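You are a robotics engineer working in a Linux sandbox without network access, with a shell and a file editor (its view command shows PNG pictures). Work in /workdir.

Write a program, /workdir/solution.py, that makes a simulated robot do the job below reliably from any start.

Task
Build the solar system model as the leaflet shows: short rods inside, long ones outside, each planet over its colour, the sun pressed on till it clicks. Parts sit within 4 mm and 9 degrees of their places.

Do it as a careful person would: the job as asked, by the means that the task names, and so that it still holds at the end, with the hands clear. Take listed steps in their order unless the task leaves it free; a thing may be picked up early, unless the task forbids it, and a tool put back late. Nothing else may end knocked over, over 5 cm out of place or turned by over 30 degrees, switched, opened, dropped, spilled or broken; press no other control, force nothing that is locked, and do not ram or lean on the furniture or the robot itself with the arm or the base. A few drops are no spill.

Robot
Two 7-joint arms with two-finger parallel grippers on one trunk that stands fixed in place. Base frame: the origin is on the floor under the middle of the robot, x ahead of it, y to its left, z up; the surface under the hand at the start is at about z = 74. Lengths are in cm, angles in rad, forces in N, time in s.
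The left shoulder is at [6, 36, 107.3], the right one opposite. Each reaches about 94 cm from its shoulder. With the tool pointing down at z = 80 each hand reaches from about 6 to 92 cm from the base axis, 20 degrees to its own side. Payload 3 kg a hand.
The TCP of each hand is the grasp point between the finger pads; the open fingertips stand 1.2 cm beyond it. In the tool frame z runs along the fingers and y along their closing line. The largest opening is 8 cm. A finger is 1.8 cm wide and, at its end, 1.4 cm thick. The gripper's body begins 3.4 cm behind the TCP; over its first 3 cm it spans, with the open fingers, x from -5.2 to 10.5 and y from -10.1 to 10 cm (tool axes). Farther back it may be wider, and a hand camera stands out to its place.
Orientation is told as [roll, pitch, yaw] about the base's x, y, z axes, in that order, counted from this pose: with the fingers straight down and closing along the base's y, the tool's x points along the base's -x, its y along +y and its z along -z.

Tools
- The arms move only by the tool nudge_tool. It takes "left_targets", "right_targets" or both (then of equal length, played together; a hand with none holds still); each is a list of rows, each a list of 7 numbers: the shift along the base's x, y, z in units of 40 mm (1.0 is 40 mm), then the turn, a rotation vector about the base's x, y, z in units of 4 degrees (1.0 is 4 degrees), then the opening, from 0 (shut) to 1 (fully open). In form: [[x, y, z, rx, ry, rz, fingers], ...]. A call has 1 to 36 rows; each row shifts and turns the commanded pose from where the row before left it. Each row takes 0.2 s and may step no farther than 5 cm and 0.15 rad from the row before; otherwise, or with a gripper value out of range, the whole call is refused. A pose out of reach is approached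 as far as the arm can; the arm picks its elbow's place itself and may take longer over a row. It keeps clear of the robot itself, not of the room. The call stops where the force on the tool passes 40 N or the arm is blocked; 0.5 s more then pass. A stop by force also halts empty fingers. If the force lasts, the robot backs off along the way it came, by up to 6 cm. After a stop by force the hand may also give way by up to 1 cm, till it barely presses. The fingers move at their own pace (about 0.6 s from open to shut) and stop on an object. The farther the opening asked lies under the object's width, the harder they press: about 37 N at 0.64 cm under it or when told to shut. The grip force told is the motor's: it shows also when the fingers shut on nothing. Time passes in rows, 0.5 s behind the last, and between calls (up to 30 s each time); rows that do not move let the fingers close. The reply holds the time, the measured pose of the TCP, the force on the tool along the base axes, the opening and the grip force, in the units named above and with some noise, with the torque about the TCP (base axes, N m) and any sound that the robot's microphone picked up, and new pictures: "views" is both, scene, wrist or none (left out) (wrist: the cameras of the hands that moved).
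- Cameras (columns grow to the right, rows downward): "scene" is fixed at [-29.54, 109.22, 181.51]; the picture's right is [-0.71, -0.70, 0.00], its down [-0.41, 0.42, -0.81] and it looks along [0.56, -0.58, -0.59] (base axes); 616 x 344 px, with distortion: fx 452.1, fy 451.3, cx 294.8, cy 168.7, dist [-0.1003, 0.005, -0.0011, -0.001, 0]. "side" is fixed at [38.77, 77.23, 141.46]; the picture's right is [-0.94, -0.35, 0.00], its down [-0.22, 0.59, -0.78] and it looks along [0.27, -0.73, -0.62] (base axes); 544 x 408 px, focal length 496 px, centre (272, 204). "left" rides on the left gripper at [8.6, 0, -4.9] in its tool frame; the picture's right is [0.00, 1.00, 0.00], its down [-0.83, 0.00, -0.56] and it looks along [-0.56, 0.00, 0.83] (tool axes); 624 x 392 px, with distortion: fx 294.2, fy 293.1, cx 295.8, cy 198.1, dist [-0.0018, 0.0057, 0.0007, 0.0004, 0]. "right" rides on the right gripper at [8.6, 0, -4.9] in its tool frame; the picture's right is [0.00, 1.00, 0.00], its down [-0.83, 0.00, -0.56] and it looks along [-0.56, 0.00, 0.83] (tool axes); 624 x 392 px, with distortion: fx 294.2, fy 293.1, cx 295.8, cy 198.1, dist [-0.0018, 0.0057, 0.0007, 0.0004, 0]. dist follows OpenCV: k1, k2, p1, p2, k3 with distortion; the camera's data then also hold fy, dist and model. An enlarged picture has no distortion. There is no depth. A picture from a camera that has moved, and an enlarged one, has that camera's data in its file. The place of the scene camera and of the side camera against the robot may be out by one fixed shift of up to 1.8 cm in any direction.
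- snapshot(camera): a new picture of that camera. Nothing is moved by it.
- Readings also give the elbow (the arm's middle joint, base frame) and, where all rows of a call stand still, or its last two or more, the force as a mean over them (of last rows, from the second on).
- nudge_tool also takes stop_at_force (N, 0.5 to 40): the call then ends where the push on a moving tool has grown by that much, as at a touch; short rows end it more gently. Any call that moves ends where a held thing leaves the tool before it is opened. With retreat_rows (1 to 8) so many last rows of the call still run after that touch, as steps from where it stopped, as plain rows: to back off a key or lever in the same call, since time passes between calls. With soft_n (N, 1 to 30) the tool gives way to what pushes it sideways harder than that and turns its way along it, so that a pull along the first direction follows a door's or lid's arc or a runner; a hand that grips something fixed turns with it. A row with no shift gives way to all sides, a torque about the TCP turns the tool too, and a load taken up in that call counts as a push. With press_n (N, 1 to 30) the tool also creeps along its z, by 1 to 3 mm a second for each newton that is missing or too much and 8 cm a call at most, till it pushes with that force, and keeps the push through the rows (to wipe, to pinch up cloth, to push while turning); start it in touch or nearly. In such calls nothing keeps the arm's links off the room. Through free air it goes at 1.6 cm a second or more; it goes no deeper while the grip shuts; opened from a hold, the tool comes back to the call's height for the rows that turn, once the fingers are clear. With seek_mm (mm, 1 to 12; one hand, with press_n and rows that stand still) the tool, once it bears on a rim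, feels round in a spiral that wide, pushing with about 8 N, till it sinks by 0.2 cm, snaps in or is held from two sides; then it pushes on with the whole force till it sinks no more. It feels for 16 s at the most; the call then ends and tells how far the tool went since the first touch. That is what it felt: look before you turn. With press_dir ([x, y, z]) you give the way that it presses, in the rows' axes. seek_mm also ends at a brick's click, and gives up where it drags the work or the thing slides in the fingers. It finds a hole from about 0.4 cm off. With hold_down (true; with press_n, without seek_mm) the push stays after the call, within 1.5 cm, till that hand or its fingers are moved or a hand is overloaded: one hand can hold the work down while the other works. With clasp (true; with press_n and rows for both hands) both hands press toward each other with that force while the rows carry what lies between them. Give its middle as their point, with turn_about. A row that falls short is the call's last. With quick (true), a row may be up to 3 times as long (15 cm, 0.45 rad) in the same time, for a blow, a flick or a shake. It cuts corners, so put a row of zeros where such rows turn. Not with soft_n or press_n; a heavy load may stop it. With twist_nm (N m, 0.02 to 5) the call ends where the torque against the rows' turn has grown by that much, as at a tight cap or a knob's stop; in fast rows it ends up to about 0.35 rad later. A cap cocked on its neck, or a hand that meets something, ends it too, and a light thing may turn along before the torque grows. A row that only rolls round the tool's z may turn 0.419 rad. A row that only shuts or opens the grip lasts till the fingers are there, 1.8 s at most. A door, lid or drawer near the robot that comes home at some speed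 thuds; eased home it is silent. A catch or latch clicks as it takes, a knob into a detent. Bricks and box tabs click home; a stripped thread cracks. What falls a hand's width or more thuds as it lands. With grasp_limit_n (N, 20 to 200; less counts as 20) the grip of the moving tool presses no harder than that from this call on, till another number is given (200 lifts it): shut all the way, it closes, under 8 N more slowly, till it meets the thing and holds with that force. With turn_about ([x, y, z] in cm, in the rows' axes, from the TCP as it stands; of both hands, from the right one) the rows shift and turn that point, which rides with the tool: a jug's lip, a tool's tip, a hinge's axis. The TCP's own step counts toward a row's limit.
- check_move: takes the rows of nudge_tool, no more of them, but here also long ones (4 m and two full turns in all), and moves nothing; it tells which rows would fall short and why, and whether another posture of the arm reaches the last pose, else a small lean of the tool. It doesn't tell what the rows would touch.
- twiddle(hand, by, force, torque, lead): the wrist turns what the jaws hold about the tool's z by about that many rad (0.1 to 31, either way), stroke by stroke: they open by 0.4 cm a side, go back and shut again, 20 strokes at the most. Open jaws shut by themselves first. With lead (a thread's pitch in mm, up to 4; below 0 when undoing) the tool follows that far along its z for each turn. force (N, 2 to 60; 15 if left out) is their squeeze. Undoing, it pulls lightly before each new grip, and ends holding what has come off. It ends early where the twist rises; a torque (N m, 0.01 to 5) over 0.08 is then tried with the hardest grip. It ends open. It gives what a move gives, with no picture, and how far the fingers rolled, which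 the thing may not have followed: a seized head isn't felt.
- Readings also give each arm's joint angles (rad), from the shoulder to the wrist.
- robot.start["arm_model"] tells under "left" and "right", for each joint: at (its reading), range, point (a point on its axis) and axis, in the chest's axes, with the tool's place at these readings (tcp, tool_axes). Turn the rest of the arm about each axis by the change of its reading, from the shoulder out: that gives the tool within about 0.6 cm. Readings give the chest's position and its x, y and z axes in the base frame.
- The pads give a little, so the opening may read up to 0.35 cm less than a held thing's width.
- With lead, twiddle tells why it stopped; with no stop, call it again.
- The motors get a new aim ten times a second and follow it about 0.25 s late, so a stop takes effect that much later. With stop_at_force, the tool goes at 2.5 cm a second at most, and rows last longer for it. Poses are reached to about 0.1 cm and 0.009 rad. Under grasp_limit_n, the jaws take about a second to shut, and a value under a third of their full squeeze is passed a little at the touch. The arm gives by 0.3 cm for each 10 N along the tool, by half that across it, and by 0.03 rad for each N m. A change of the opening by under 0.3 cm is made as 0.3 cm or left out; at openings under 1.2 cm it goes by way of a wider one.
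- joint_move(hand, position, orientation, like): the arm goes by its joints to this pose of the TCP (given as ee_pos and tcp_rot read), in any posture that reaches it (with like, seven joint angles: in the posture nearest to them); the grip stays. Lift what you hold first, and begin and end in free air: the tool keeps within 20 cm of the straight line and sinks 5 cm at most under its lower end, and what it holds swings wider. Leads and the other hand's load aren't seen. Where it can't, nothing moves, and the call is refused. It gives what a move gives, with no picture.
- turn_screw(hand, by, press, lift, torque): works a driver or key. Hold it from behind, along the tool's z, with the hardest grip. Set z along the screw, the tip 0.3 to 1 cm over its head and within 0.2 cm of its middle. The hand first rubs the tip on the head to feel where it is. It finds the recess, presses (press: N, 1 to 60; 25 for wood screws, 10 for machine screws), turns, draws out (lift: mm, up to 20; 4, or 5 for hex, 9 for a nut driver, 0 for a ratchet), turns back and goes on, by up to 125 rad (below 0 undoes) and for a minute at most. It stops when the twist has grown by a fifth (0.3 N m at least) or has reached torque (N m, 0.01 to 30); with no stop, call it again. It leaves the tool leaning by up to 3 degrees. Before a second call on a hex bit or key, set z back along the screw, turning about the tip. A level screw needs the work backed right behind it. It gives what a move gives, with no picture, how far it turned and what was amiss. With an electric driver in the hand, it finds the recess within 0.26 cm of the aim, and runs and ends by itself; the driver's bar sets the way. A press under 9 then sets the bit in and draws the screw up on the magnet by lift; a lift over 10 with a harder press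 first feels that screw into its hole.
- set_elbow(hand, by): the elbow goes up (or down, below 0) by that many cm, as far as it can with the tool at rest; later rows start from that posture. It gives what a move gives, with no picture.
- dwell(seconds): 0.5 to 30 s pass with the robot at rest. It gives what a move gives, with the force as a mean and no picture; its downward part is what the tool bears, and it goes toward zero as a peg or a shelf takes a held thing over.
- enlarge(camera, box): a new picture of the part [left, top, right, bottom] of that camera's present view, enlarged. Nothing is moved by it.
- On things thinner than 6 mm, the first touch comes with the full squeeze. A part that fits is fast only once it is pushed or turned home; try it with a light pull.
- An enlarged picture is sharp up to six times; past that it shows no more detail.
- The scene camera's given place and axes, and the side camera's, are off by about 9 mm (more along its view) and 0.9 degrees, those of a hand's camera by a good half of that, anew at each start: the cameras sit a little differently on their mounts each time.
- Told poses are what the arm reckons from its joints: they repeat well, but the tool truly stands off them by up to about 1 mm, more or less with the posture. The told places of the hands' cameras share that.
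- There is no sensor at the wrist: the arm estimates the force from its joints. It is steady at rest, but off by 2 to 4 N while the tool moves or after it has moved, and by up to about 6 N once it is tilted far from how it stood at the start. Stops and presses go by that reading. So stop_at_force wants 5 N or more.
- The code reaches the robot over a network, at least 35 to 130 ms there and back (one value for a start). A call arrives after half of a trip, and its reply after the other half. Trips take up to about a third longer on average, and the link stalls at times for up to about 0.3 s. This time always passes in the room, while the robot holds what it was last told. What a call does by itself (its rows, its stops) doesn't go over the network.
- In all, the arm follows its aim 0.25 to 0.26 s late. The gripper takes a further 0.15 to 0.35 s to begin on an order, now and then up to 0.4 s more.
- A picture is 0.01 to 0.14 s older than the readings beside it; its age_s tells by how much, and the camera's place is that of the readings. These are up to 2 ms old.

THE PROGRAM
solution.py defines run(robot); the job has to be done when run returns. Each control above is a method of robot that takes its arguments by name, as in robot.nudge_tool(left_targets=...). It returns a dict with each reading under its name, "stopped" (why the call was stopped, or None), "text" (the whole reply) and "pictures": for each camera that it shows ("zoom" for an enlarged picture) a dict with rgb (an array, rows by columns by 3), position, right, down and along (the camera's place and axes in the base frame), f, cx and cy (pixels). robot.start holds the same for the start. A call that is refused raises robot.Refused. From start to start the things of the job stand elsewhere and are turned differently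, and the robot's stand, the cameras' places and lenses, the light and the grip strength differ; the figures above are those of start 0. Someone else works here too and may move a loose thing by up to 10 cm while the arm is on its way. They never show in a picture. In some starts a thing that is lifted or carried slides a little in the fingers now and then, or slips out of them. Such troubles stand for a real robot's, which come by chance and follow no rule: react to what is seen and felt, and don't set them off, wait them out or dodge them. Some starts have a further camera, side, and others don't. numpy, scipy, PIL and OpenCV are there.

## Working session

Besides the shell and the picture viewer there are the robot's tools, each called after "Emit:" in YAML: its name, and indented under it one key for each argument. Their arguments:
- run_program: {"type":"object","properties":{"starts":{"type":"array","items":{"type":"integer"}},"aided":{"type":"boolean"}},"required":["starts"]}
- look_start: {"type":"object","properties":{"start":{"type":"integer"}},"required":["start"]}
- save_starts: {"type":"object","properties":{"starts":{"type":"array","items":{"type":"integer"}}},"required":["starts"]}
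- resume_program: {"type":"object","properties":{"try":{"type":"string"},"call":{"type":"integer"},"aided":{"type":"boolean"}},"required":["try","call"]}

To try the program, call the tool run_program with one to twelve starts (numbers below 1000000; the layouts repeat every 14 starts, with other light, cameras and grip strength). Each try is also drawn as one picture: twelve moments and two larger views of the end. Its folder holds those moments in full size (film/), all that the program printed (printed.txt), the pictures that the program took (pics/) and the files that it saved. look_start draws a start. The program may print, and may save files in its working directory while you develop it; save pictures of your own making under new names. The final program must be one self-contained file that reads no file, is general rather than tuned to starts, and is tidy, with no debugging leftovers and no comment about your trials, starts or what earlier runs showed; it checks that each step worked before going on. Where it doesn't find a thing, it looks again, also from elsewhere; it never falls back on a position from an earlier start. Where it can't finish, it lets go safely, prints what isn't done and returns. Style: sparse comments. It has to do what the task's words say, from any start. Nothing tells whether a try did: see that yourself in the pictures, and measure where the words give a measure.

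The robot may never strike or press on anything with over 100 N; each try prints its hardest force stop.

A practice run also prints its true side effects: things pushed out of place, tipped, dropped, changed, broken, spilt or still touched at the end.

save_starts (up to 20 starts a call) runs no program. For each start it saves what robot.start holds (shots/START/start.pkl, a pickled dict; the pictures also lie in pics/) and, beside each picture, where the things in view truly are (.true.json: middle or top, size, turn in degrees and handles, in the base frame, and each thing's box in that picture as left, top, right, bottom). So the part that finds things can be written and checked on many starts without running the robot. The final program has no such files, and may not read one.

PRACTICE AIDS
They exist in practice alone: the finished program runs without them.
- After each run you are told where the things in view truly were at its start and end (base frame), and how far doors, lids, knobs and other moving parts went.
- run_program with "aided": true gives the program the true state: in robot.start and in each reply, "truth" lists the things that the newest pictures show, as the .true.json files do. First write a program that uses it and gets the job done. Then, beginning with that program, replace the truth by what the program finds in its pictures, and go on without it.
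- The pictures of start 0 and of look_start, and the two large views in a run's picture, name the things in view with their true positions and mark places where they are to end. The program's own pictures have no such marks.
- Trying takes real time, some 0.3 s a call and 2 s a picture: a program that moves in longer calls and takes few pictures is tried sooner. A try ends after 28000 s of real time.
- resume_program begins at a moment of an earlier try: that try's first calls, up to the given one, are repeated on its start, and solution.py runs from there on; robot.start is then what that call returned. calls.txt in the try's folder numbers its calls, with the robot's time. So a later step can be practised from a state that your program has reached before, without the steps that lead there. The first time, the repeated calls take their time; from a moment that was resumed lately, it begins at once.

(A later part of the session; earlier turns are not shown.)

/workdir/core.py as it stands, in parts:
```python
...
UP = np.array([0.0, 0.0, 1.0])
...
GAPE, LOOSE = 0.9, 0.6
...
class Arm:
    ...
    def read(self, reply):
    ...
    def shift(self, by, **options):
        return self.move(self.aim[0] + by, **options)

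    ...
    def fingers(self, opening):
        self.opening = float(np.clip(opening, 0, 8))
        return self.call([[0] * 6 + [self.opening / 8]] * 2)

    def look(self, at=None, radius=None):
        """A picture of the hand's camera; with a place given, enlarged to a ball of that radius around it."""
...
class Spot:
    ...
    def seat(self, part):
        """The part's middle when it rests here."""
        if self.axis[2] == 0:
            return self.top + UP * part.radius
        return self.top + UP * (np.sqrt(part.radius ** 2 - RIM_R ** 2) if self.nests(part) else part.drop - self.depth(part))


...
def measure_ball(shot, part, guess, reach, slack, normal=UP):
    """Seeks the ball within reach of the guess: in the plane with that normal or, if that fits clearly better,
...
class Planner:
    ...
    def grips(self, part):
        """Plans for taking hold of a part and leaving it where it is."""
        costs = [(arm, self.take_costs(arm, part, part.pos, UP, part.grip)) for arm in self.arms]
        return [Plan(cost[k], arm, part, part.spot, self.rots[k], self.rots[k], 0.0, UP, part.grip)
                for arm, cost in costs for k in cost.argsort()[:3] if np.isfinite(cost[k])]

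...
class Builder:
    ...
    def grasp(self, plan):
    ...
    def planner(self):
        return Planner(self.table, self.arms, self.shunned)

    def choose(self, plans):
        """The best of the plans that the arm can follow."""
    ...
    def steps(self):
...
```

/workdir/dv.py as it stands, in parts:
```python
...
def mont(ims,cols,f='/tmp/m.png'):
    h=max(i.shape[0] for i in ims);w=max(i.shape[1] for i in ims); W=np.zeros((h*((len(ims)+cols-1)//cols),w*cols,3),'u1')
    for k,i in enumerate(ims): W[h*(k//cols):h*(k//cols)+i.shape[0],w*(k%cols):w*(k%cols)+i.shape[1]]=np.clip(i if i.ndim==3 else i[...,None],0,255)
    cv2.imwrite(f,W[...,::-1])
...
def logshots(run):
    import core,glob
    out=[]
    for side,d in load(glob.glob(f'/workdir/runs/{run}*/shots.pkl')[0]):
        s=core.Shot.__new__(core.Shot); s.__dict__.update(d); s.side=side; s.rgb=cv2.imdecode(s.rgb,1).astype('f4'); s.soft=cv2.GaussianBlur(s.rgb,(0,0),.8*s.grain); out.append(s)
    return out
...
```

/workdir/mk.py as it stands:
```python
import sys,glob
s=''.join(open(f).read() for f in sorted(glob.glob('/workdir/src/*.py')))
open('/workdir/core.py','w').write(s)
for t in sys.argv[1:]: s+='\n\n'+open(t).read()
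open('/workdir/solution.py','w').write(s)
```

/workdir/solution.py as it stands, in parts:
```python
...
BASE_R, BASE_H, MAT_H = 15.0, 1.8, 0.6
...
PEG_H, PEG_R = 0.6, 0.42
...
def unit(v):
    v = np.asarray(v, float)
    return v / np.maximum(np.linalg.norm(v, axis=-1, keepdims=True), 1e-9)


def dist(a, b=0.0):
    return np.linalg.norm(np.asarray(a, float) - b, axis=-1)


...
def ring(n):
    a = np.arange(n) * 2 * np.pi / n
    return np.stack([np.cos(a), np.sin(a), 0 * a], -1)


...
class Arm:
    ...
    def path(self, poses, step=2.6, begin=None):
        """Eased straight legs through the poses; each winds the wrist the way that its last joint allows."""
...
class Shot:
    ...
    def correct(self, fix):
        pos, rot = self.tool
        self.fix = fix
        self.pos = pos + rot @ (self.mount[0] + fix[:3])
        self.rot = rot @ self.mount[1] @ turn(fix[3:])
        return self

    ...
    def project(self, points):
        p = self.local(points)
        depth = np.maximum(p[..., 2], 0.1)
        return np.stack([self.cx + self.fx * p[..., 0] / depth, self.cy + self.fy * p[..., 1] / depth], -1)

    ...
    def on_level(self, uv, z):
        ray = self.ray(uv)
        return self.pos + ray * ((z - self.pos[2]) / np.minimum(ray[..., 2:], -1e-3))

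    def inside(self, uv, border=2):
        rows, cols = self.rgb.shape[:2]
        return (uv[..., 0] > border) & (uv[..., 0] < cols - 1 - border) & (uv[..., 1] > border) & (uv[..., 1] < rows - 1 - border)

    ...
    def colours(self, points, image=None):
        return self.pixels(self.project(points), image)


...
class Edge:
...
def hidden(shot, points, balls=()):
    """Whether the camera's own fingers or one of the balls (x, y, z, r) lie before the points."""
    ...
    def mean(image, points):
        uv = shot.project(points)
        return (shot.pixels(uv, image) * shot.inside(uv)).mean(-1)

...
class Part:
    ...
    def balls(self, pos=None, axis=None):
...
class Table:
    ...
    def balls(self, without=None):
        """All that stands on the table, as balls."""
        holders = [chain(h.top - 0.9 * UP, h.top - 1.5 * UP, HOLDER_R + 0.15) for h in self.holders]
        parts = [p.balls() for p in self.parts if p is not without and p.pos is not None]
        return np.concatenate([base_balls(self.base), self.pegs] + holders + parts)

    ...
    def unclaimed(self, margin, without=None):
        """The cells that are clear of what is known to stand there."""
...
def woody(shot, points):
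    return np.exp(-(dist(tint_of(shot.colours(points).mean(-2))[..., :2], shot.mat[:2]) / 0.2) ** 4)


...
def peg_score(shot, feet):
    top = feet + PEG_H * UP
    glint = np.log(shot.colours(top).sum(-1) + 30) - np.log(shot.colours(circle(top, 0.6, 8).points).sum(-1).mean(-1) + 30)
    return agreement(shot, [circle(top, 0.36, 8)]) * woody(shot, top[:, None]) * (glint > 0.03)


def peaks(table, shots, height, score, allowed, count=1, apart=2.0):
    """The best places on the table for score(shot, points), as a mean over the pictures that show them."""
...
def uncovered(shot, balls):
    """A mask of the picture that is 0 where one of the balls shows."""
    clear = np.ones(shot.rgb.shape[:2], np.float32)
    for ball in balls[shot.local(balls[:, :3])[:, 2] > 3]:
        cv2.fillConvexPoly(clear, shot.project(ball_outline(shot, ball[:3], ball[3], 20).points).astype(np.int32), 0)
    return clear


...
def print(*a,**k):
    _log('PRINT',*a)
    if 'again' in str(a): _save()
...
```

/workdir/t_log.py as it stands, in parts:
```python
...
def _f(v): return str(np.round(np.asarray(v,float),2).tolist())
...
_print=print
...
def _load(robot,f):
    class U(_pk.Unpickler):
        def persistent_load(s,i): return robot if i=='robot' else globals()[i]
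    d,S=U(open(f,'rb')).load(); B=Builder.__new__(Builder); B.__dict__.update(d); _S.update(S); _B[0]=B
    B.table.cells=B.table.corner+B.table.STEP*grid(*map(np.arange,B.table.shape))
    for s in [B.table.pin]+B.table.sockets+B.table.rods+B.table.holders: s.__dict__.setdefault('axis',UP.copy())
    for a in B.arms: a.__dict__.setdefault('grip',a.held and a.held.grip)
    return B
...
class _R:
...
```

```bash
cd /workdir && python3 lg.py 030 470-520; python3 lg.py 030 605-626; python3 lg.py 030 262-277
```

```text
== 030_start39
#471 measure_ball Jupiter [-0.09,0.07,0.01] 0.90
#471 axis_of 0.1 vs 0.1
#476 took 4.88 [0.01,-0.0,0.36] [0.5,0.0,-0.87]
#479 TRUTH Jupiter held [0.01,-0.14,0.29] tilt 3 believed 0
#479 measure_ball Jupiter [0.17,-0.03,0.21] 0.94
#479 roll_of 31.8 0.95
#479 axis_of 3.5 vs 0.8
#479 held [0.26,-0.03,0.26] [0.43,0.02,-0.9]
#480 fit_base [78.54,11.11,76.36,-0.0] 0.84
#480 sight [-0.04,0.14,0.04]
#482 TRUTH Jupiter held [-0.08,-0.06,0.09] tilt 1 believed 0
#482 measure_ball Jupiter [-0.02,0.01,-0.09] 0.91
#482 roll_of 1.2 0.97
#482 axis_of 0.7 vs 0.6
#482 held [0.2,-0.04,0.33] [0.43,0.02,-0.9]
#483 fit_base [78.53,11.08,76.31,-0.0] 0.82
#483 sight [-0.05,0.11,-0.01]
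#486 call left [88.16,12.98,86.05] [0.3,-0.8,1.5] 4.88 
#489 measure_ball Jupiter [-0.08,0.21,0.24] 0.96
#489 axis_of 1.4 vs 1.4
#489 seated Jupiter [-0.08,0.21,0.24] 0
#490 PLAN Jupiter [88.4,13.0,85.95] tilt 0 left rod 4 [88.48,12.78,85.32] -23/25 -23/25 early 0.00 cost 1.2
#493 measure_ball Jupiter [-0.04,-0.01,0.0] 0.95
#493 axis_of 1.5 vs 1.5
#498 TRUTH Jupiter held [-0.06,0.01,-0.13] tilt 2 believed 0
#498 fit_base [78.53,11.09,76.32,-0.0] 0.82
#498 sight [-0.05,0.13,-0.0]
#499 call left [88.36,12.9,86.22] [-1.6,0.7,0.9] 4.88 
#502 measure_ball Jupiter [-0.03,0.3,0.26] 0.97
#502 axis_of 1.4 vs 1.4
#502 seated Jupiter [-0.03,0.3,0.26] 0
#502 RESEAT Jupiter
#507 measure_ball Saturn [-0.01,-0.01,-0.17] 0.97
#507 axis_of 0.8 vs 0.8
#508 PLAN Saturn [79.97,-29.32,76.32] tilt 0 right rod 5 [69.07,17.12,85.32] -7/25 -15/25 early 0.15 cost 7.4
#511 measure_ball Saturn [-0.06,0.06,0.0] 0.93
#511 axis_of 0.6 vs 0.6
#516 TRUTH moved Jupiter [88.3,13.0,85.9] [88.4,13.2,85.9] [0,0,0]
#517 took 5.54 [0.18,-0.0,-0.15] [0.42,-0.0,-0.91]
#520 TRUTH Saturn held [0.09,-0.04,0.16] tilt 1 believed 0
#520 measure_ball Saturn [-0.01,0.04,0.08] 0.80
#520 roll_of 2.8 0.91
#520 axis_of 2.4 vs 2.4
#520 held [0.2,-0.04,-0.23] [0.44,0.03,-0.9]
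== 030_start39
#608 measure_ball Neptune [0.35,0.1,0.02] 0.99
#608 axis_of 0.1 vs 0.1
#608 seated Neptune [0.35,0.1,0.02] 0
#609 PLAN Jupiter [88.72,13.38,85.49] tilt 0 left rod 4 [88.4,12.71,85.34] -15/30 -15/30 early 0.00 cost 1.5
#612 measure_ball Jupiter [-0.42,0.1,0.02] 0.94
#612 axis_of 1.4 vs 1.4
#618 TRUTH moved Jupiter [88.4,13.2,85.9] [88.4,13.4,85.9] [0,0,0]
#619 TRUTH Jupiter held [0.1,-0.11,0.32] tilt 3 believed 0
#619 fit_base [78.53,11.07,76.32,-0.0] 0.86
#619 sight [0.1,0.14,-0.02]
#620 call left [88.31,12.87,85.85] [-1.6,-0.3,-0.3] 4.98 
#621 TRUTH moved Jupiter [88.4,13.4,85.9] [88.4,12.8,85.9] [0,0,0]
#623 measure_ball Jupiter [0.04,0.12,0.0] 0.95
#623 axis_of 1.6 vs 1.6
#623 seated Jupiter [0.04,0.12,0.0] 0
#623 RESEAT Jupiter
#626 fit_base [78.55,11.05,76.34,-0.0] 0.80
== 030_start39
#262 PLAN Mercury [68.9,17.18,78.76] tilt 86 left flat None [67.58,11.09,76.32] -75/-15 15/60 early 0.00 cost 29.2
#265 measure_ball Mercury [0.01,0.08,0.01] 0.86
#270 took 2.01 [0.01,0.0,0.54] [0.93,-0.15,-0.33]
#274 call left [66.99,10.87,79.15] [-0.6,-0.1,1.6] 0.0 stopped
#274 PRINT Mercury slipped from the fingers; trying again
#275 TRUTH Mercury [65.7,11.1,77.4] [1.0,1.0,1.0] tilt 0 believed None
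#277 loose_poses [(np.float64(0.73),'[65.78,11.09,77.17]','[0.0,0.0,1.0]'),(np.float64(0.55),'[65.78,11.09,78.92]','[0.0,0.0,1.0]')]
```

```bash
cd /workdir && ls runs/030_start39 runs/030_start39/film; ls runs/030_start39/pics | tail -3; du -sh runs; df -h . | tail -1; grep -h "TRUTH moved\|RESEAT" runs/028*/log.txt | cut -c1-110
```

```text
runs/030_start39:
calls.txt
film
film.png
log.txt
pics
printed.txt
shots.pkl
solution.py
state274.pkl

runs/030_start39/film:
00_0s.png
01_56s.png
02_93s.png
03_122s.png
04_182s.png
05_270s.png
06_376s.png
07_526s.png
08_731s.png
09_855s.png
10_1000s.png
11_1138s.png
689_zoom.png
692_zoom.json
692_zoom.png
1.7G	runs
/dev/vda        252G  3.3G   78G   5% /
[824s #468]   TRUTH moved Jupiter [88.4, 13.0, 85.9] [88.4, 12.8, 85.9] [0, 0, 0]
[832s #449]   TRUTH moved Jupiter [88.5, -2.0, 85.9] [88.5, -2.2, 85.9] [0, 0, 0]
[847s #456]   TRUTH moved Jupiter [88.5, -2.2, 85.9] [88.4, -1.9, 85.9] [0, 0, 0]
[987s #546]   RESEAT Jupiter
[1005s #559]   TRUTH moved Jupiter [88.4, -1.9, 85.9] [88.2, -1.8, 85.9] [0, 0, 0]
[1005s #560]   RESEAT Jupiter
[1064s #599]   TRUTH moved Jupiter [88.2, -1.8, 85.9] [88.4, -1.8, 85.9] [0, 0, 0]
[1066s #601]   RESEAT Jupiter
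[1080s #611]   TRUTH moved Jupiter [88.4, -1.8, 85.9] [88.4, -2.0, 85.9] [0, 0, 0]
[1082s #613]   RESEAT Jupiter
[950s #513]   TRUTH moved Jupiter [88.5, 2.9, 85.9] [88.5, 3.2, 85.9] [0, 0, 0]
[1018s #554]   TRUTH moved Jupiter [88.5, 3.2, 85.9] [88.2, 3.2, 85.9] [0, 0, 0]
[1018s #555]   RESEAT Jupiter
[1032s #565]   TRUTH moved Jupiter [88.2, 3.2, 85.9] [88.4, 2.9, 85.9] [0, 0, 0]
[1034s #567]   RESEAT Jupiter
[812s #467]   TRUTH moved Saturn [68.8, -2.9, 85.3] [69.0, -2.9, 85.3] [0, 0, 0]
[838s #482]   TRUTH moved Mercury [73.3, -8.9, 81.6] [73.0, -8.8, 81.6] [0, 0, 0]
[838s #482]   TRUTH moved Venus [83.2, -13.3, 81.6] [82.8, -13.2, 81.6] [0, 0, 0]
[838s #482]   TRUTH moved Earth [77.8, -1.4, 81.6] [77.5, -1.3, 81.6] [0, 0, 0]
[838s #482]   TRUTH moved Mars [73.1, -16.0, 81.6] [72.8, -15.8, 81.6] [0, 0, 0]
[838s #482]   TRUTH moved Jupiter [88.5, -7.1, 85.9] [88.3, -7.0, 85.9] [0, 0, 0]
[838s #482]   TRUTH moved Saturn [69.0, -2.9, 85.3] [68.7, -2.6, 85.3] [0, 0, 0]
[892s #514]   TRUTH moved Uranus [81.4, -21.0, 85.2] [81.7, -20.9, 85.2] [0, 0, 0]
[894s #516]   RESEAT Uranus
[983s #575]   TRUTH moved Uranus [81.7, -20.9, 85.2] [81.4, -20.9, 85.2] [0, 0, 0]
[985s #577]   RESEAT Uranus
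[1068s #627]   RESEAT Jupiter
```

```bash
cd /workdir && tail -2 runs/030_start39/calls.txt | cut -c1-150; cat > t_lean.py <<'E'
def run(robot):
    B=_load(_R(robot),'/workdir/runs/030_start39/state274.pkl'); T=B.table; B.done=[]
    for a in B.arms: a.held=None; a.read(robot.start); a.aim=(a.pos,a.rot)
    for p in T.parts: p.spot=None; p.pos=p.pos if p.pos is not None else T.base[:3]
    for g,c in B.steps():
        p=next(p for p in c if p.spot is None); p.pos,p.axis,p.spot,p.inspected,p.true_axis=g.seat(p),UP,g,True,True; B.done.append(g)
    p=T.parts[5]; plan=B.choose(B.planner().grips(p)); B.grasp(plan); arm=plan.arm
    p0,r0=arm.pos.copy(),arm.rot; seat=p.spot.seat(p)+arm.offset
    def see():
        r=robot.snapshot(camera=arm.side); t=next(t for t in r['truth'] if t['name'].startswith('striped'))
        s=arm.look(seat,4); c,_=measure_ball(s,p,seat,1.0,0.0)
        return f"{_f(np.array(t['centre'][:2])-[88.45,12.75])} {t['tilt']} {_f(c-seat)}"
    _print(see())
    for off in [(0,0),(.15,0),(-.15,0),(0,.15),(0,-.15),(.28,0),(-.28,0),(0,.28),(0,-.28),(0,0)]:
        for _ in range(2): arm.shift((p0+np.r_[off,0]-arm.pos)*.9,free=False)
        a=see(); arm.fingers(p.width+LOOSE); b=see(); robot.dwell(seconds=30); c=see()
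        _print(off,_f(arm.pos-p0),'| held',a,'| open',b,'| 30s',c)
        arm.fingers(0)
    arm.fingers(p.width+LOOSE)
E
python3 mk.py t_log.py t_lean.py
```

```text
640 1137.0 s check_move
641 1138.2 s nudge_tool
```

Emit:
resume_program:
  try: "030_start39"
  call: 641
  aided: true

```text
start 39: the program crashed; ended at 941 s after 17 calls; force stops 0; side effects: solar rod3 on the floor; picture: runs/031_start39/film.png
truly, at the start (base frame, cm): model base middle [78.5, 11.0, 79.2], turned -90.0 degrees; short rod middle [68.5, 49.5, 77.3], turned -90.0 degrees; grey planet middle [58.9, 38.4, 75.0], turned -178.0 degrees; short rod middle [68.5, 43.7, 77.3], turned -90.0 degrees; yellow planet middle [58.3, 48.9, 75.3], turned -33.0 degrees; short rod middle [68.5, 37.9, 77.3], turned -90.0 degrees; blue and green planet middle [80.0, 35.7, 76.1], turned -168.0 degrees; short rod middle [68.5, 32.1, 77.3], turned -90.0 degrees; red planet middle [75.6, 47.6, 75.7], turned -71.0 degrees; long rod middle [68.5, -9.5, 79.1], turned -90.0 degrees; striped brown planet middle [77.1, -14.0, 77.1], turned -21.0 degrees; long rod middle [68.5, -15.3, 79.1], turned -90.0 degrees; ringed planet middle [79.9, -29.3, 76.5], turned -74.0 degrees; long rod middle [68.5, -21.1, 79.1], turned -90.0 degrees; teal planet middle [85.5, -10.0, 76.4], turned -90.0 degrees; long rod middle [68.5, -26.9, 79.1], turned -90.0 degrees
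truly, at the end (base frame, cm): model base middle [78.5, 11.0, 79.2], turned -90.0 degrees; short rod middle [68.5, 49.5, 77.3], turned -90.0 degrees; grey planet middle [58.9, 38.4, 75.0], turned -178.0 degrees; short rod middle [68.5, 43.7, 77.3], turned -90.0 degrees; yellow planet middle [58.3, 48.9, 75.3], turned -33.0 degrees; short rod middle [75.3, 2.6, 76.8], turned 114.0 degrees; blue and green planet middle [80.0, 35.7, 76.1], turned -168.0 degrees; red planet middle [75.6, 47.6, 75.7], turned -71.0 degrees; long rod middle [68.5, -9.5, 79.1], turned -90.0 degrees; striped brown planet middle [77.1, -14.0, 77.1], turned -21.0 degrees; long rod middle [68.5, -15.3, 79.1], turned -90.0 degrees; ringed planet middle [79.9, -29.3, 76.5], turned -74.0 degrees; long rod middle [68.5, -21.1, 79.1], turned -90.0 degrees; teal planet middle [85.5, -10.0, 76.4], turned -90.0 degrees; long rod middle [68.5, -26.9, 79.1], turned -90.0 degrees; dark blue planet middle [63.5, -9.0, 76.3], turned -168.0 degrees
Traceback (most recent call last):
  File "solution.py", line 2045, in run
    p=T.parts[5]; plan=B.choose(B.planner().grips(p)); B.grasp(plan); arm=plan.arm
                                                       ~~~~~~~^^^^^^
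  File "solution.py", line 1673, in grasp
    self.measure(arm, part)
    ~~~~~~~~~~~~^^^^^^^^^^^
  File "solution.py", line 1516, in measure
    raise Trouble(f"{part.name} is not where it was")
<run_path>.Trouble: Jupiter is not where it was
```

```bash
cd /workdir; tail -1 runs/028_start35/calls.txt | cut -c1-150; ls runs/028_start35/*.pkl; s=$(ls runs/028_start35/state*.pkl | head -1); sed -i "s#/workdir/runs/030_start39/state274.pkl#/workdir/$s#; s/\[88.45,12.75\]/[88.45,2.75]/" t_lean.py; python3 mk.py t_log.py t_lean.py
```

```text
585 1051.2 s nudge_tool
runs/028_start35/shots.pkl
runs/028_start35/state50.pkl
```

Emit:
resume_program:
  try: "028_start35"
  call: 585
  aided: true

```text
start 35: the program ran to its end; ended at 1445 s after 121 calls; force stops 0; side effects: none; picture: runs/032_start35/film.png
truly, at the start (base frame, cm): model base middle [78.5, 1.0, 79.2], turned -90.0 degrees; short rod middle [68.5, 39.5, 77.3], turned -90.0 degrees; grey planet middle [76.2, 34.5, 75.6], turned 51.0 degrees; short rod middle [68.5, 33.7, 77.3], turned -90.0 degrees; yellow planet middle [72.6, 19.2, 75.9], turned 70.0 degrees; short rod middle [68.5, 27.9, 77.3], turned -90.0 degrees; blue and green planet middle [81.9, 32.3, 76.1], turned -111.0 degrees; short rod middle [68.5, 22.1, 77.3], turned -90.0 degrees; red planet middle [58.3, 34.9, 75.1], turned 152.0 degrees; long rod middle [68.5, -19.5, 79.1], turned -90.0 degrees; striped brown planet middle [73.6, -19.2, 77.1], turned -157.0 degrees; long rod middle [68.5, -25.3, 79.1], turned -90.0 degrees; ringed planet middle [62.9, -39.3, 76.5], turned 150.0 degrees; long rod middle [68.5, -31.1, 79.1], turned -90.0 degrees; teal planet middle [85.5, -20.0, 76.4], turned -90.0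 degrees; long rod middle [68.5, -36.9, 79.1], turned -90.0 degrees
truly, at the end (base frame, cm): model base middle [78.5, 1.0, 79.2], turned -90.0 degrees; short rod middle [73.3, 1.0, 79.1], turned -160.0 degrees; grey planet middle [73.3, 1.0, 81.6], turned 36.0 degrees; yellow planet middle [83.2, -3.3, 81.6], turned 153.0 degrees; blue and green planet middle [77.9, 8.7, 81.6], turned -130.0 degrees; short rod middle [83.2, -3.3, 79.1], turned -37.0 degrees; red planet middle [73.2, -6.0, 81.6], turned -93.0 degrees; long rod middle [84.8, 13.2, 80.9], turned -47.0 degrees; striped brown planet middle [88.9, 2.6, 85.9], turned -171.0 degrees; long rod middle [88.6, 2.7, 80.9], turned -58.0 degrees; ringed planet middle [68.9, 7.1, 85.3], turned 113.0 degrees; long rod middle [81.8, -11.0, 80.9], turned -45.0 degrees; teal planet middle [81.7, -11.0, 85.2], turned -76.0 degrees; long rod middle [69.0, 7.1, 80.9], turned -113.0 degrees; dark blue planet middle [84.8, 13.2, 85.1], turned -74.0 degrees; orange sun middle [78.5, 1.0, 84.7], turned 36.0 degrees
[-0.15, 0.15] 1 [-0.2, -0.02, 0.01]
(0, 0) [0.01, 0.01, 0.01] | held [-0.15, 0.15] 1 [-0.11, 0.11, 0.01] | open [-0.05, 0.05] 1 [-0.06, -0.01, 0.0] | 30s [-0.05, 0.05] 1 [-0.06, -0.02, 0.0]
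(0.15, 0) [0.13, -0.03, 0.02] | held [0.05, 0.05] 1 [0.1, -0.06, -0.01] | open [0.05, 0.05] 0 [0.01, 0.03, 0.0] | 30s [0.05, 0.05] 0 [0.03, -0.02, -0.0]
(-0.15, 0) [-0.14, 0.03, -0.01] | held [-0.25, 0.15] 0 [-0.2, 0.02, 0.28] | open [-0.05, 0.15] 1 [0.04, 0.01, 0.19] | 30s [-0.05, 0.15] 1 [0.01, 0.1, 0.0]
(0, 0.15) [0.01, 0.19, 0.01] | held [0.15, 0.15] 0 [0.09, 0.05, 0.12] | open [0.05, 0.15] 0 [0.14, 0.01, 0.21] | 30s [0.15, 0.05] 1 [0.17, -0.0, 0.21]
(0, -0.15) [-0.05, -0.16, 0.01] | held [0.15, -0.25] 1 [0.13, -0.29, 0.19] | open [0.25, -0.05] 2 [0.21, -0.16, -0.01] | 30s [0.25, -0.05] 2 [0.2, -0.09, -0.01]
(0.28, 0) [0.31, 0.07, 0.01] | held [0.55, 0.05] 2 [0.45, -0.03, -0.02] | open [0.45, -0.05] 3 [0.43, -0.1, 0.17] | 30s [0.45, -0.05] 3 [0.44, -0.09, 0.21]
(-0.28, 0) [-0.35, -0.05, 0.0] | held [-0.05, -0.05] 2 [-0.01, -0.16, 0.21] | open [0.25, 0.05] 1 [0.09, -0.07, -0.01] | 30s [0.25, -0.05] 2 [0.19, -0.02, -0.01]
(0, 0.28) [0.05, 0.3, 0.01] | held [0.45, 0.05] 2 [0.4, 0.01, -0.02] | open [0.45, 0.05] 3 [0.38, 0.04, -0.02] | 30s [0.45, 0.05] 3 [0.39, -0.0, 0.16]
(0, -0.28) [0.01, -0.29, -0.03] | held [0.45, -0.45] 3 [0.45, -0.53, -0.04] | open [0.35, -0.25] 3 [0.34, -0.25, -0.02] | 30s [0.35, -0.25] 3 [0.35, -0.25, -0.02]
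(0, 0) [0.01, 0.04, 0.07] | held [0.25, -0.05] 3 [-0.02, -0.0, 0.0] | open [0.35, -0.25] 3 [0.41, -0.24, -0.03] | 30s [0.35, -0.25] 3 [0.4, -0.3, -0.03]
```

```bash
cd /workdir && f=$(grep -l "TRUTH moved Earth" runs/028*/log.txt | cut -d/ -f2); python3 lg.py $f 455-492 | cut -c1-130
```

```text
== 028_start40
#455 took 5.69 [0.03,0.0,0.3] [0.26,0.0,-0.97]
#458 TRUTH Saturn held [0.0,-0.02,0.12] tilt 0 believed 0
#458 measure_ball Saturn [-0.02,0.0,0.08] 0.65
#458 roll_of 26.3 0.88
#458 axis_of 3.6 vs 3.7
#458 held [0.03,0.01,0.22] [0.32,0.01,-0.95]
#459 fit_base [78.52,-9.03,76.29,0.0] 0.74
#459 sight [0.01,-0.08,-0.01]
#461 TRUTH Saturn held [-0.02,0.06,0.01] tilt 3 believed 0
#461 measure_ball Saturn [-0.0,-0.0,-0.01] 0.68
#461 roll_of 1.5 0.89
#461 axis_of 0.4 vs 0.6
#461 held [0.03,0.01,0.23] [0.32,0.01,-0.95]
#462 fit_base [78.53,-9.02,76.31,0.0] 0.75
#462 sight [0.01,-0.07,0.01]
#465 call right [69.0,-3.0,85.47] [-2.4,-1.0,1.5] 5.69 
#467 TRUTH moved Saturn [68.8,-2.9,85.3] [69.0,-2.9,85.3] [0,0,0]
#468 measure_ball Saturn [-0.1,0.13,0.01] 0.84
#468 axis_of 0.4 vs 0.4
#468 seated Saturn [-0.1,0.13,0.01] 0
#471 measure_ball Uranus [-0.09,-0.07,-0.0] 0.98
#471 axis_of 0.6 vs 0.6
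#472 PLAN Uranus [83.65,-29.0,76.15] tilt 0 right rod 6 [81.82,-21.09,85.3] 68/25 90/25 early 0.15 cost 4.1
#476 measure_ball Uranus [-0.03,-0.0,0.0] 0.98
#482 TRUTH base [78.2,-8.8,79.2] -90.0
#482 TRUTH moved Mercury [73.3,-8.9,81.6] [73.0,-8.8,81.6] [0,0,0]
#482 TRUTH moved Venus [83.2,-13.3,81.6] [82.8,-13.2,81.6] [0,0,0]
#482 TRUTH moved Earth [77.8,-1.4,81.6] [77.5,-1.3,81.6] [0,0,0]
#482 TRUTH moved Mars [73.1,-16.0,81.6] [72.8,-15.8,81.6] [0,0,0]
#482 TRUTH moved Jupiter [88.5,-7.1,85.9] [88.3,-7.0,85.9] [0,0,0]
#482 TRUTH moved Saturn [69.0,-2.9,85.3] [68.7,-2.6,85.3] [0,0,0]
#482 TRUTH Uranus [83.8,-29.1,76.8] [0.18,-0.1,0.56] tilt 20 believed 0
#483 took 3.54 [-0.0,0.0,0.51] [0.42,0.01,-0.91]
#486 TRUTH Uranus held [0.05,0.06,0.57] tilt 19 believed 0
#486 measure_ball Uranus [0.0,-0.08,0.4] 0.93
#486 roll_of 23.4 0.72
#486 held [0.1,0.01,0.11] [0.33,-0.32,-0.89]
#486 PRINT Uranus has turned in the fingers; trying again
#487 PLAN Uranus [81.74,-21.25,89.13] tilt 19 right rod 6 [81.82,-21.09,85.3] 90/25 5/20 early 0.15 cost 3.0
#491 TRUTH Uranus held [0.08,-0.05,0.12] tilt 0 believed 0
#491 measure_ball Uranus [0.01,0.02,-0.0] 0.92
#491 roll_of 0.9 0.75
#491 held [0.1,-0.01,0.13] [0.33,-0.32,-0.89]
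#492 fit_base [78.21,-8.85,76.26,-0.01] 0.71
#492 sight [-0.4,0.08,-0.03]
```

```bash
cd /workdir && awk '$1>=472 && $1<=484' runs/028_start40/calls.txt | cut -c1-200; grep -n "#47[6-9]\]\|#48[0-3]\]" runs/028_start40/log.txt | cut -c1-220 | grep -v moved; python3 dv.py 028_start40 471,476,486 3 0.7
```

```text
472 816.1 s check_move
473 816.2 s check_move
474 821.8 s nudge_tool
475 827.6 s nudge_tool
476 827.6 s enlarge
477 830.2 s nudge_tool
478 831.5 s nudge_tool
479 832.7 s nudge_tool
480 833.9 s nudge_tool
481 835.9 s nudge_tool
482 837.8 s nudge_tool
483 839.6 s nudge_tool
484 839.7 s check_move
282:[828s #476]     measure_ball Uranus [-0.03, -0.0, 0.0] 0.98
283:[828s #476]     axis_of None
284:[838s #482]   TRUTH base [78.2, -8.8, 79.2] -90.0
291:[838s #482]   TRUTH Uranus [83.8, -29.1, 76.8] [0.18, -0.1, 0.56] tilt 20 believed 0
292:[840s #483]   took 3.54 [-0.0, 0.0, 0.51] [0.42, 0.01, -0.91]
```

View /tmp/m.png

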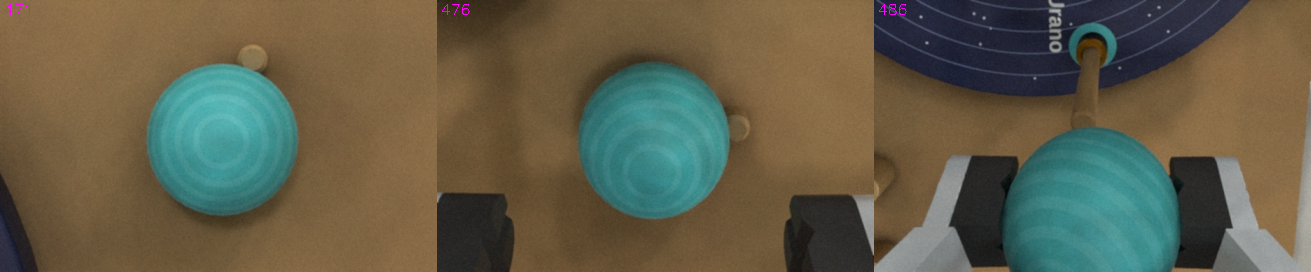

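```bash
cd /workdir && cat > /tmp/b.py <<'E'
import sys,time,glob,re; sys.path.insert(0,'/workdir')
from dv import *
import solution as S
from solution import *
import builtins; print=builtins.print
for st in range(31,41):
    run=f'028_start{st}'
    B=S._load(None,sorted(glob.glob(f'/workdir/runs/{run}/state*.pkl'),key=lambda f:int(f.split('state')[1][:-4]))[0]); T=B.table
    out=[]
    for s in logshots(run):
        if s.grain>1.2 and s.rot[2,2]<-.985:
            c=s.on_level(np.array(s.rgb.shape[1::-1])/2,76)
            p=min(T.parts[:9],key=lambda p:dist(p.pos[:2],c[:2]))
            if dist(p.pos[:2],c[:2])>1.5: continue
            near=(dist(T.cells,p.pos[:2])<p.width/2+3)&(T.mat.ravel()>0)
            for sc,f in peaks(T,[s],0,lambda s,c:peg_score(s,c)*~hidden(s,c+PEG_H*UP,p.balls()),near,2):
                if sc>.2: out.append(f'{p.name[:3]} {sc:.2f} {(f[:2]-[0,T.base[1]]).round(1)} d{dist(f[:2],p.pos[:2])-p.radius:.1f} {"known" if dist(T.pegs[:,:2],f[:2]).min()<.6 else "NEW"}')
    print(st,'; '.join(out))
    if st in(31,40): print((T.pegs[:,:2]-[0,T.base[1]]).round(1).tolist())
E
python3 /tmp/b.py
```

```text
31 the 0.82 [ 85.5 -30. ] d1.8 known; the 0.22 [ 80.5 -36.6] d1.6 NEW; Mer 0.25 [62.9 21.8] d1.3 NEW; Mer 0.22 [62.9 17.6] d0.7 NEW; Ven 0.72 [80.5 21. ] d0.9 known; Ear 0.24 [76.7 25.6] d2.3 NEW; Ear 0.21 [76.1 28.6] d1.1 NEW; Mar 0.82 [80.5 32.6] d2.6 known; Mar 0.21 [82.3 31.6] d0.6 NEW; Jup 0.23 [ 75.7 -19.6] d1.4 NEW; Jup 0.26 [ 76.7 -21.8] d1.1 NEW; Jup 0.24 [ 78.9 -16.8] d0.5 NEW; Sat 0.22 [ 82.5 -41.6] d2.3 NEW; Sat 0.22 [ 83.5 -41.4] d1.7 NEW; Ura 0.48 [ 85.5 -30.2] d2.0 known; Ura 0.27 [ 85.5 -30.2] d2.0 known; Ura 0.25 [ 82.1 -26.6] d2.4 NEW; Nep 0.22 [ 62.9 -16.4] d2.0 NEW
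[[80.5, 26.8], [80.5, 38.6], [85.7, -30.0], [85.7, -21.0], [80.5, 21.2], [77.1, -29.2], [80.7, 32.6], [77.1, -37.6], [68.9, -28.0], [84.5, -34.6], [62.9, 19.4], [82.5, 19.8], [73.5, 27.8], [84.1, 31.4], [79.7, -19.8], [86.3, -26.4]]
32 Mer 0.28 [83.6 37.4] d1.1 NEW; Mer 0.21 [86.2 39. ] d0.6 NEW; Ven 0.21 [72.8 36. ] d0.8 NEW; Ear 0.30 [63.  31.6] d2.2 NEW; Mar 0.50 [80.4 38.6] d1.7 known; Mar 0.25 [78.8 34.4] d0.6 NEW; Mar 0.26 [77.2 35. ] d0.8 NEW; Jup 0.23 [ 63.  -33.4] d1.4 NEW; Sat 0.21 [ 79.  -41.8] d2.8 NEW; Sat 0.21 [ 70.  -41.8] d3.0 NEW; Ura 0.56 [ 85.6 -21. ] d0.1 NEW; Ura 0.21 [ 82.2 -19.6] d0.8 NEW; Ura 0.24 [ 87.6 -21. ] d1.5 NEW; Ura 0.21 [ 81.2 -19.2] d1.8 NEW; Nep 0.45 [ 77. -29.] d2.7 known; Nep 0.35 [ 69.2 -32.2] d2.2 NEW; Nep 0.27 [ 70.4 -31.8] d1.0 NEW; Nep 0.23 [ 73.  -33.6] d0.9 NEW
33 the 0.61 [ 85.5 -30. ] d0.8 known; Ear 0.21 [62.9 21.6] d0.7 NEW; Mar 0.24 [72.7 35.2] d0.8 NEW; Ura 0.21 [ 83.9 -23. ] d0.8 NEW; Nep 0.25 [ 62.9 -20.8] d1.8 NEW
34 Mar 0.48 [80.7 32.6] d2.7 known; Mar 0.21 [81.7 30.6] d0.9 NEW; Sat 0.37 [ 76.9 -37.4] d1.7 known; Nep 0.40 [ 77.1 -29.2] d0.5 known; Nep 0.20 [ 79.1 -29. ] d2.5 NEW; Nep 0.20 [ 74.3 -33.4] d2.7 NEW
35 the 0.55 [ 85.8 -30. ] d1.9 known; the 0.22 [ 80.4 -36.2] d1.4 NEW; the 0.22 [ 80.  -33.6] d1.6 NEW; Mer 0.22 [76.2 31.6] d0.9 NEW; Ven 0.33 [71.4 20.4] d1.2 NEW; Ven 0.30 [75.2 15.6] d2.1 NEW; Ear 0.51 [80.4 32.8] d0.7 known; Ear 0.44 [80.6 27. ] d2.8 known; Ear 0.26 [79.2 32.6] d1.5 NEW; Ear 0.20 [80.2 30.2] d0.5 NEW; Jup 0.33 [ 69.  -21.2] d2.3 NEW; Jup 0.31 [ 77.2 -21. ] d0.9 known; Jup 0.45 [ 77.2 -21. ] d0.9 known; Jup 0.27 [ 70.2 -18. ] d1.7 NEW; Sat 0.39 [ 68.  -37.8] d3.6 NEW; Sat 0.30 [ 63.  -36.8] d1.4 NEW; Ura 0.22 [ 83.4 -19.6] d0.8 NEW; Ura 0.26 [ 85.2 -24.8] d2.0 NEW; Ura 0.23 [ 83.6 -19.4] d0.7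 NEW; Nep 0.26 [ 63.  -17.2] d1.5 NEW; Nep 0.21 [ 67.  -19.4] d2.4 NEW; Nep 0.29 [ 63.2 -22.4] d0.3 NEW; Nep 0.22 [ 63.2 -18.2] d0.5 NEW
36 Ear 0.24 [62.9 33. ] d0.8 NEW; Ear 0.21 [63.3 32.8] d1.0 NEW
37 the 0.23 [ 81.7 -31.8] d1.5 NEW; Mer 0.26 [62.9 20.4] d0.5 NEW; Ven 0.27 [67.9 32.8] d2.4 NEW; Ven 0.24 [62.9 33.6] d1.0 NEW; Mar 0.20 [72.3 28.4] d0.6 NEW; Jup 0.23 [ 77.1 -29.4] d0.5 NEW; Jup 0.22 [ 71.9 -25.2] d2.2 NEW; Sat 0.21 [ 62.9 -37. ] d2.7 NEW; Sat 0.21 [ 63.3 -41.4] d2.0 NEW; Ura 0.21 [ 83.5 -22.6] d0.7 NEW; Ura 0.21 [ 81.1 -21.2] d2.6 NEW; Nep 0.21 [ 62.9 -25.4] d2.1 NEW
38 the 0.21 [ 82.8 -25.6] d2.3 NEW; the 0.21 [ 89. -34.] d2.4 NEW; the 0.20 [ 80.4 -30.4] d2.3 NEW; Ear 0.21 [70.8 31. ] d1.1 NEW; Ear 0.23 [76.8 34.2] d2.7 NEW; Ear 0.23 [72.2 33.4] d0.6 NEW; Mar 0.22 [63. 29.] d0.4 NEW; Mar 0.22 [66.4 31.4] d2.5 NEW; Ura 0.58 [ 85.6 -21. ] d0.4 known; Ura 0.64 [ 85.6 -21. ] d0.4 known; Ura 0.25 [ 82.4 -21.8] d0.7 NEW; Nep 0.23 [ 63.  -27.8] d0.4 NEW; Nep 0.22 [ 63.2 -24.6] d0.8 NEW
39 the 0.21 [ 81.8 -29. ] d1.0 NEW
40 the 0.24 [ 82.1 -29.4] d1.4 NEW; Mer 0.21 [84.9 36.2] d0.6 NEW; Ven 0.22 [76.5 25.6] d1.0 NEW; Ear 0.21 [74.7 21.2] d0.6 NEW; Ear 0.25 [75.9 25. ] d2.3 NEW; Ear 0.21 [77.9 18.8] d1.0 NEW; Jup 0.34 [ 66.3 -23.8] d1.1 NEW; Jup 0.24 [ 62.9 -27.6] d1.4 NEW; Sat 0.23 [ 81.7 -41.6] d2.3 NEW; Sat 0.23 [ 89.5 -40.6] d3.0 NEW; Ura 0.25 [ 85.5 -21.2] d0.3 NEW; Ura 0.28 [ 85.7 -21. ] d0.4 NEW; Ura 0.27 [ 81.7 -18.4] d0.7 NEW; Nep 0.23 [ 75.1 -35.4] d1.0 NEW; Nep 0.37 [ 76.5 -29.2] d2.3 known; Nep 0.24 [ 73.7 -33.2] d1.3 NEW
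[[80.7, 21.2], [77.1, -29.2], [80.5, 27.0], [80.5, 38.4], [80.7, 32.8], [77.1, -21.0], [77.1, -37.6], [68.9, 40.4], [68.9, -24.0], [85.9, -27.4], [86.5, 36.8], [76.3, 28.0], [76.9, 21.2], [62.7, -23.6], [83.7, -20.0], [76.7, -33.2]]
```

```bash
cd /workdir && cat > /tmp/b.py <<'E'
import sys,time,glob,re; sys.path.insert(0,'/workdir')
from dv import *
import solution as S
from solution import *
import builtins; print=builtins.print
PEGS=np.array([(80.5,21.1+5.8*k) for k in range(4)]+[(85.6,-21),(85.6,-30),(77.1,-21),(77.1,-29.2),(77.1,-37.5)])
ims=[]
for st in (32,35,40):
    run=f'028_start{st}'
    B=S._load(None,sorted(glob.glob(f'/workdir/runs/{run}/state*.pkl'),key=lambda f:int(f.split('state')[1][:-4]))[0]); T=B.table
    L=logshots(run); k=0
    for s in L[:10]+[s for s in L if s.grain>1.2 and s.rot[2,2]<-.985]:
        for f in np.c_[PEGS+[0,T.base[1]],np.full(9,T.level+MAT_H+.6)]:
            uv=s.project(f); r=s.fx*1.3/dist(f,s.pos)
            if s.inside(uv,r) and -unit(f-s.pos)[2]>.75 and not hidden(s,f[None],T.balls()[T.balls()[:,3]>1])[0] and (s.grain>1.2 or (k:=k+1)%2):
                ims.append(cv2.resize(cv2.getRectSubPix(s.rgb,(int(2*r),int(2*r)),tuple(map(float,uv))),(72,72),interpolation=cv2.INTER_CUBIC))
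mont(ims[:56],14); print(len(ims))
E
python3 /tmp/b.py
```

```text
68
```

View /tmp/m.png

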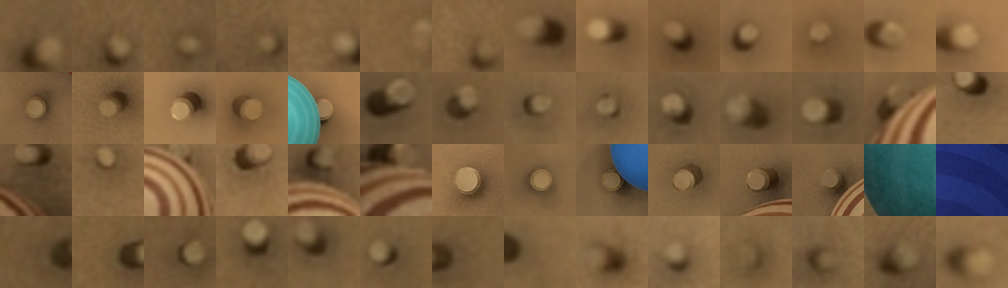

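```bash
cd /workdir && cat > /tmp/b.py <<'E'
import sys,time,glob,re; sys.path.insert(0,'/workdir')
from dv import *
import solution as S
from solution import *
import builtins; print=builtins.print
PEGS=np.array([(80.5,21.1+5.8*k) for k in range(4)]+[(85.6,-21),(85.6,-30),(77.1,-21),(77.1,-29.2),(77.1,-37.5)])
def peg_score(table,shot,feet):
    grey, top = np.log(np.maximum(shot.soft.sum(-1), 0) + 30), feet + PEG_H * UP
    clear = uncovered(shot, table.balls()[table.balls()[:,3]>.5] + [0, 0, 0, 0.05])
    rim = top[:, None] + 0.6 * ring(12)
    glint = shot.colours(top[:, None] + 0.15 * ring(3), grey).mean(1, keepdims=True) - shot.colours(rim, grey)
    glint = np.where(shot.colours(rim, clear) > 0.5, glint, 0.15)
    return np.clip(np.percentile(glint, 20, axis=1) / 0.12, 0, 1) * shot.colours(top, clear) * woody(shot, top[:, None])
for st in range(31,41):
    run=f'028_start{st}'
    B=S._load(None,sorted(glob.glob(f'/workdir/runs/{run}/state*.pkl'),key=lambda f:int(f.split('state')[1][:-4]))[0]); T=B.table
    L=logshots(run); tr=[];fa=[]
    def rec(res):
        for sc,f in res: (tr if dist(PEGS+[0,T.base[1]],f[:2]).min()<.7 else fa).append((round(float(sc),2),(f[:2]-[0,T.base[1]]).round().astype(int).tolist()))
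    for s in L[:10]:
        a=B.arms[s.side=='right']; s.correct(a.fix).mat=a.mat; s.pos=s.pos-a.offset
    t=time.time(); rec(peaks(T,L[:10],0,lambda s,c:peg_score(T,s,c),T.unclaimed(.3)&(T.mat.ravel()>0),12)); print(st,f'{time.time()-t:.0f}s',[t[0] for t in tr],'F',fa[:3]); tr=[];fa=[]
    for s in L:
        if s.grain>1.2 and s.rot[2,2]<-.985:
            c=s.on_level(np.array(s.rgb.shape[1::-1])/2,76)
            p=min(T.parts[:9],key=lambda p:dist(p.pos[:2],c[:2]))
            if dist(p.pos[:2],c[:2])>1.5: continue
            p.pos=measure_ball(s,p,p.pos,1.2,.6)[0]
            near=(dist(T.cells,p.pos[:2])<p.width/2+3)&(T.mat.ravel()>0)
            rec(peaks(T,[s],0,lambda s,c:peg_score(T,s,c),near,2))
    print('    close',[t[0] for t in tr],'F',sorted(fa)[::-1][:3])
E
python3 /tmp/b.py
```

```text
31 1s [0.92, 0.91, 0.89, 0.89, 0.83, 0.81, 0.81, 0.66] F [(0.62, [83, -3]), (0.61, [83, -6]), (0.51, [69, 5])]
    close [0.88, 0.88, 0.87, 0.87, 0.83] F [(0.68, [86, -42]), (0.66, [86, -42]), (0.65, [79, -17])]
32 1s [0.9, 0.9, 0.9, 0.88, 0.83, 0.81, 0.57] F [(0.66, [84, -6]), (0.6, [69, 7]), (0.58, [83, -3])]
    close [0.87, 0.31, 0.62, 0.8] F [(0.73, [75, -41]), (0.66, [71, -27]), (0.55, [73, -42])]
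33 1s [0.92, 0.83, 0.8, 0.68, 0.64, 0.6, 0.59, 0.53] F [(0.67, [83, -3]), (0.64, [90, 1]), (0.61, [83, -6])]
    close [0.88] F [(0.4, [83, -19]), (0.33, [83, -21]), (0.24, [88, -18])]
34 1s [0.9, 0.87, 0.8, 0.76, 0.6, 0.51, 0.49] F [(0.72, [84, -3]), (0.58, [82, -5]), (0.56, [90, 2])]
    close [0.64, 0.84, 0.73] F [(0.85, [77, -41]), (0.54, [74, -33]), (0.5, [80, -38])]
35 1s [0.92, 0.89, 0.83, 0.78, 0.77, 0.52, 0.42] F [(0.64, [83, -3]), (0.56, [83, -6]), (0.54, [69, 5])]
    close [0.88, 0.68, 0.28] F [(0.85, [72, 17]), (0.85, [70, -19]), (0.83, [72, -17])]
36 1s [0.94, 0.9, 0.81, 0.76, 0.72, 0.35] F [(0.72, [84, -3]), (0.58, [82, -5]), (0.44, [69, 5])]
    close [] F [(0.38, [78, 35]), (0.18, [87, -27]), (0.17, [65, 34])]
37 1s [0.93, 0.88, 0.87, 0.73, 0.64, 0.64] F [(0.69, [84, -3]), (0.59, [90, 1]), (0.54, [69, 7])]
    close [0.48] F [(0.53, [72, -25]), (0.44, [83, -21]), (0.39, [84, -19])]
38 1s [0.92, 0.85, 0.77, 0.75, 0.56, 0.55, 0.48] F [(0.61, [84, -6]), (0.6, [83, -3]), (0.53, [69, 7])]
    close [0.83, 0.85] F [(0.82, [87, -26]), (0.65, [65, -33]), (0.41, [81, -29])]
39 1s [0.92, 0.83, 0.82, 0.77, 0.58, 0.58, 0.58] F [(0.72, [84, -4]), (0.65, [84, -6]), (0.62, [68, 6])]
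    close [] F [(0.75, [85, -34]), (0.7, [83, -33]), (0.46, [89, -29])]
40 1s [0.9, 0.9, 0.88, 0.82, 0.56] F [(0.67, [90, 2]), (0.61, [84, -3]), (0.56, [84, -6])]
    close [0.86, 0.82] F [(0.87, [66, -23]), (0.8, [86, -41]), (0.79, [74, 19])]
```

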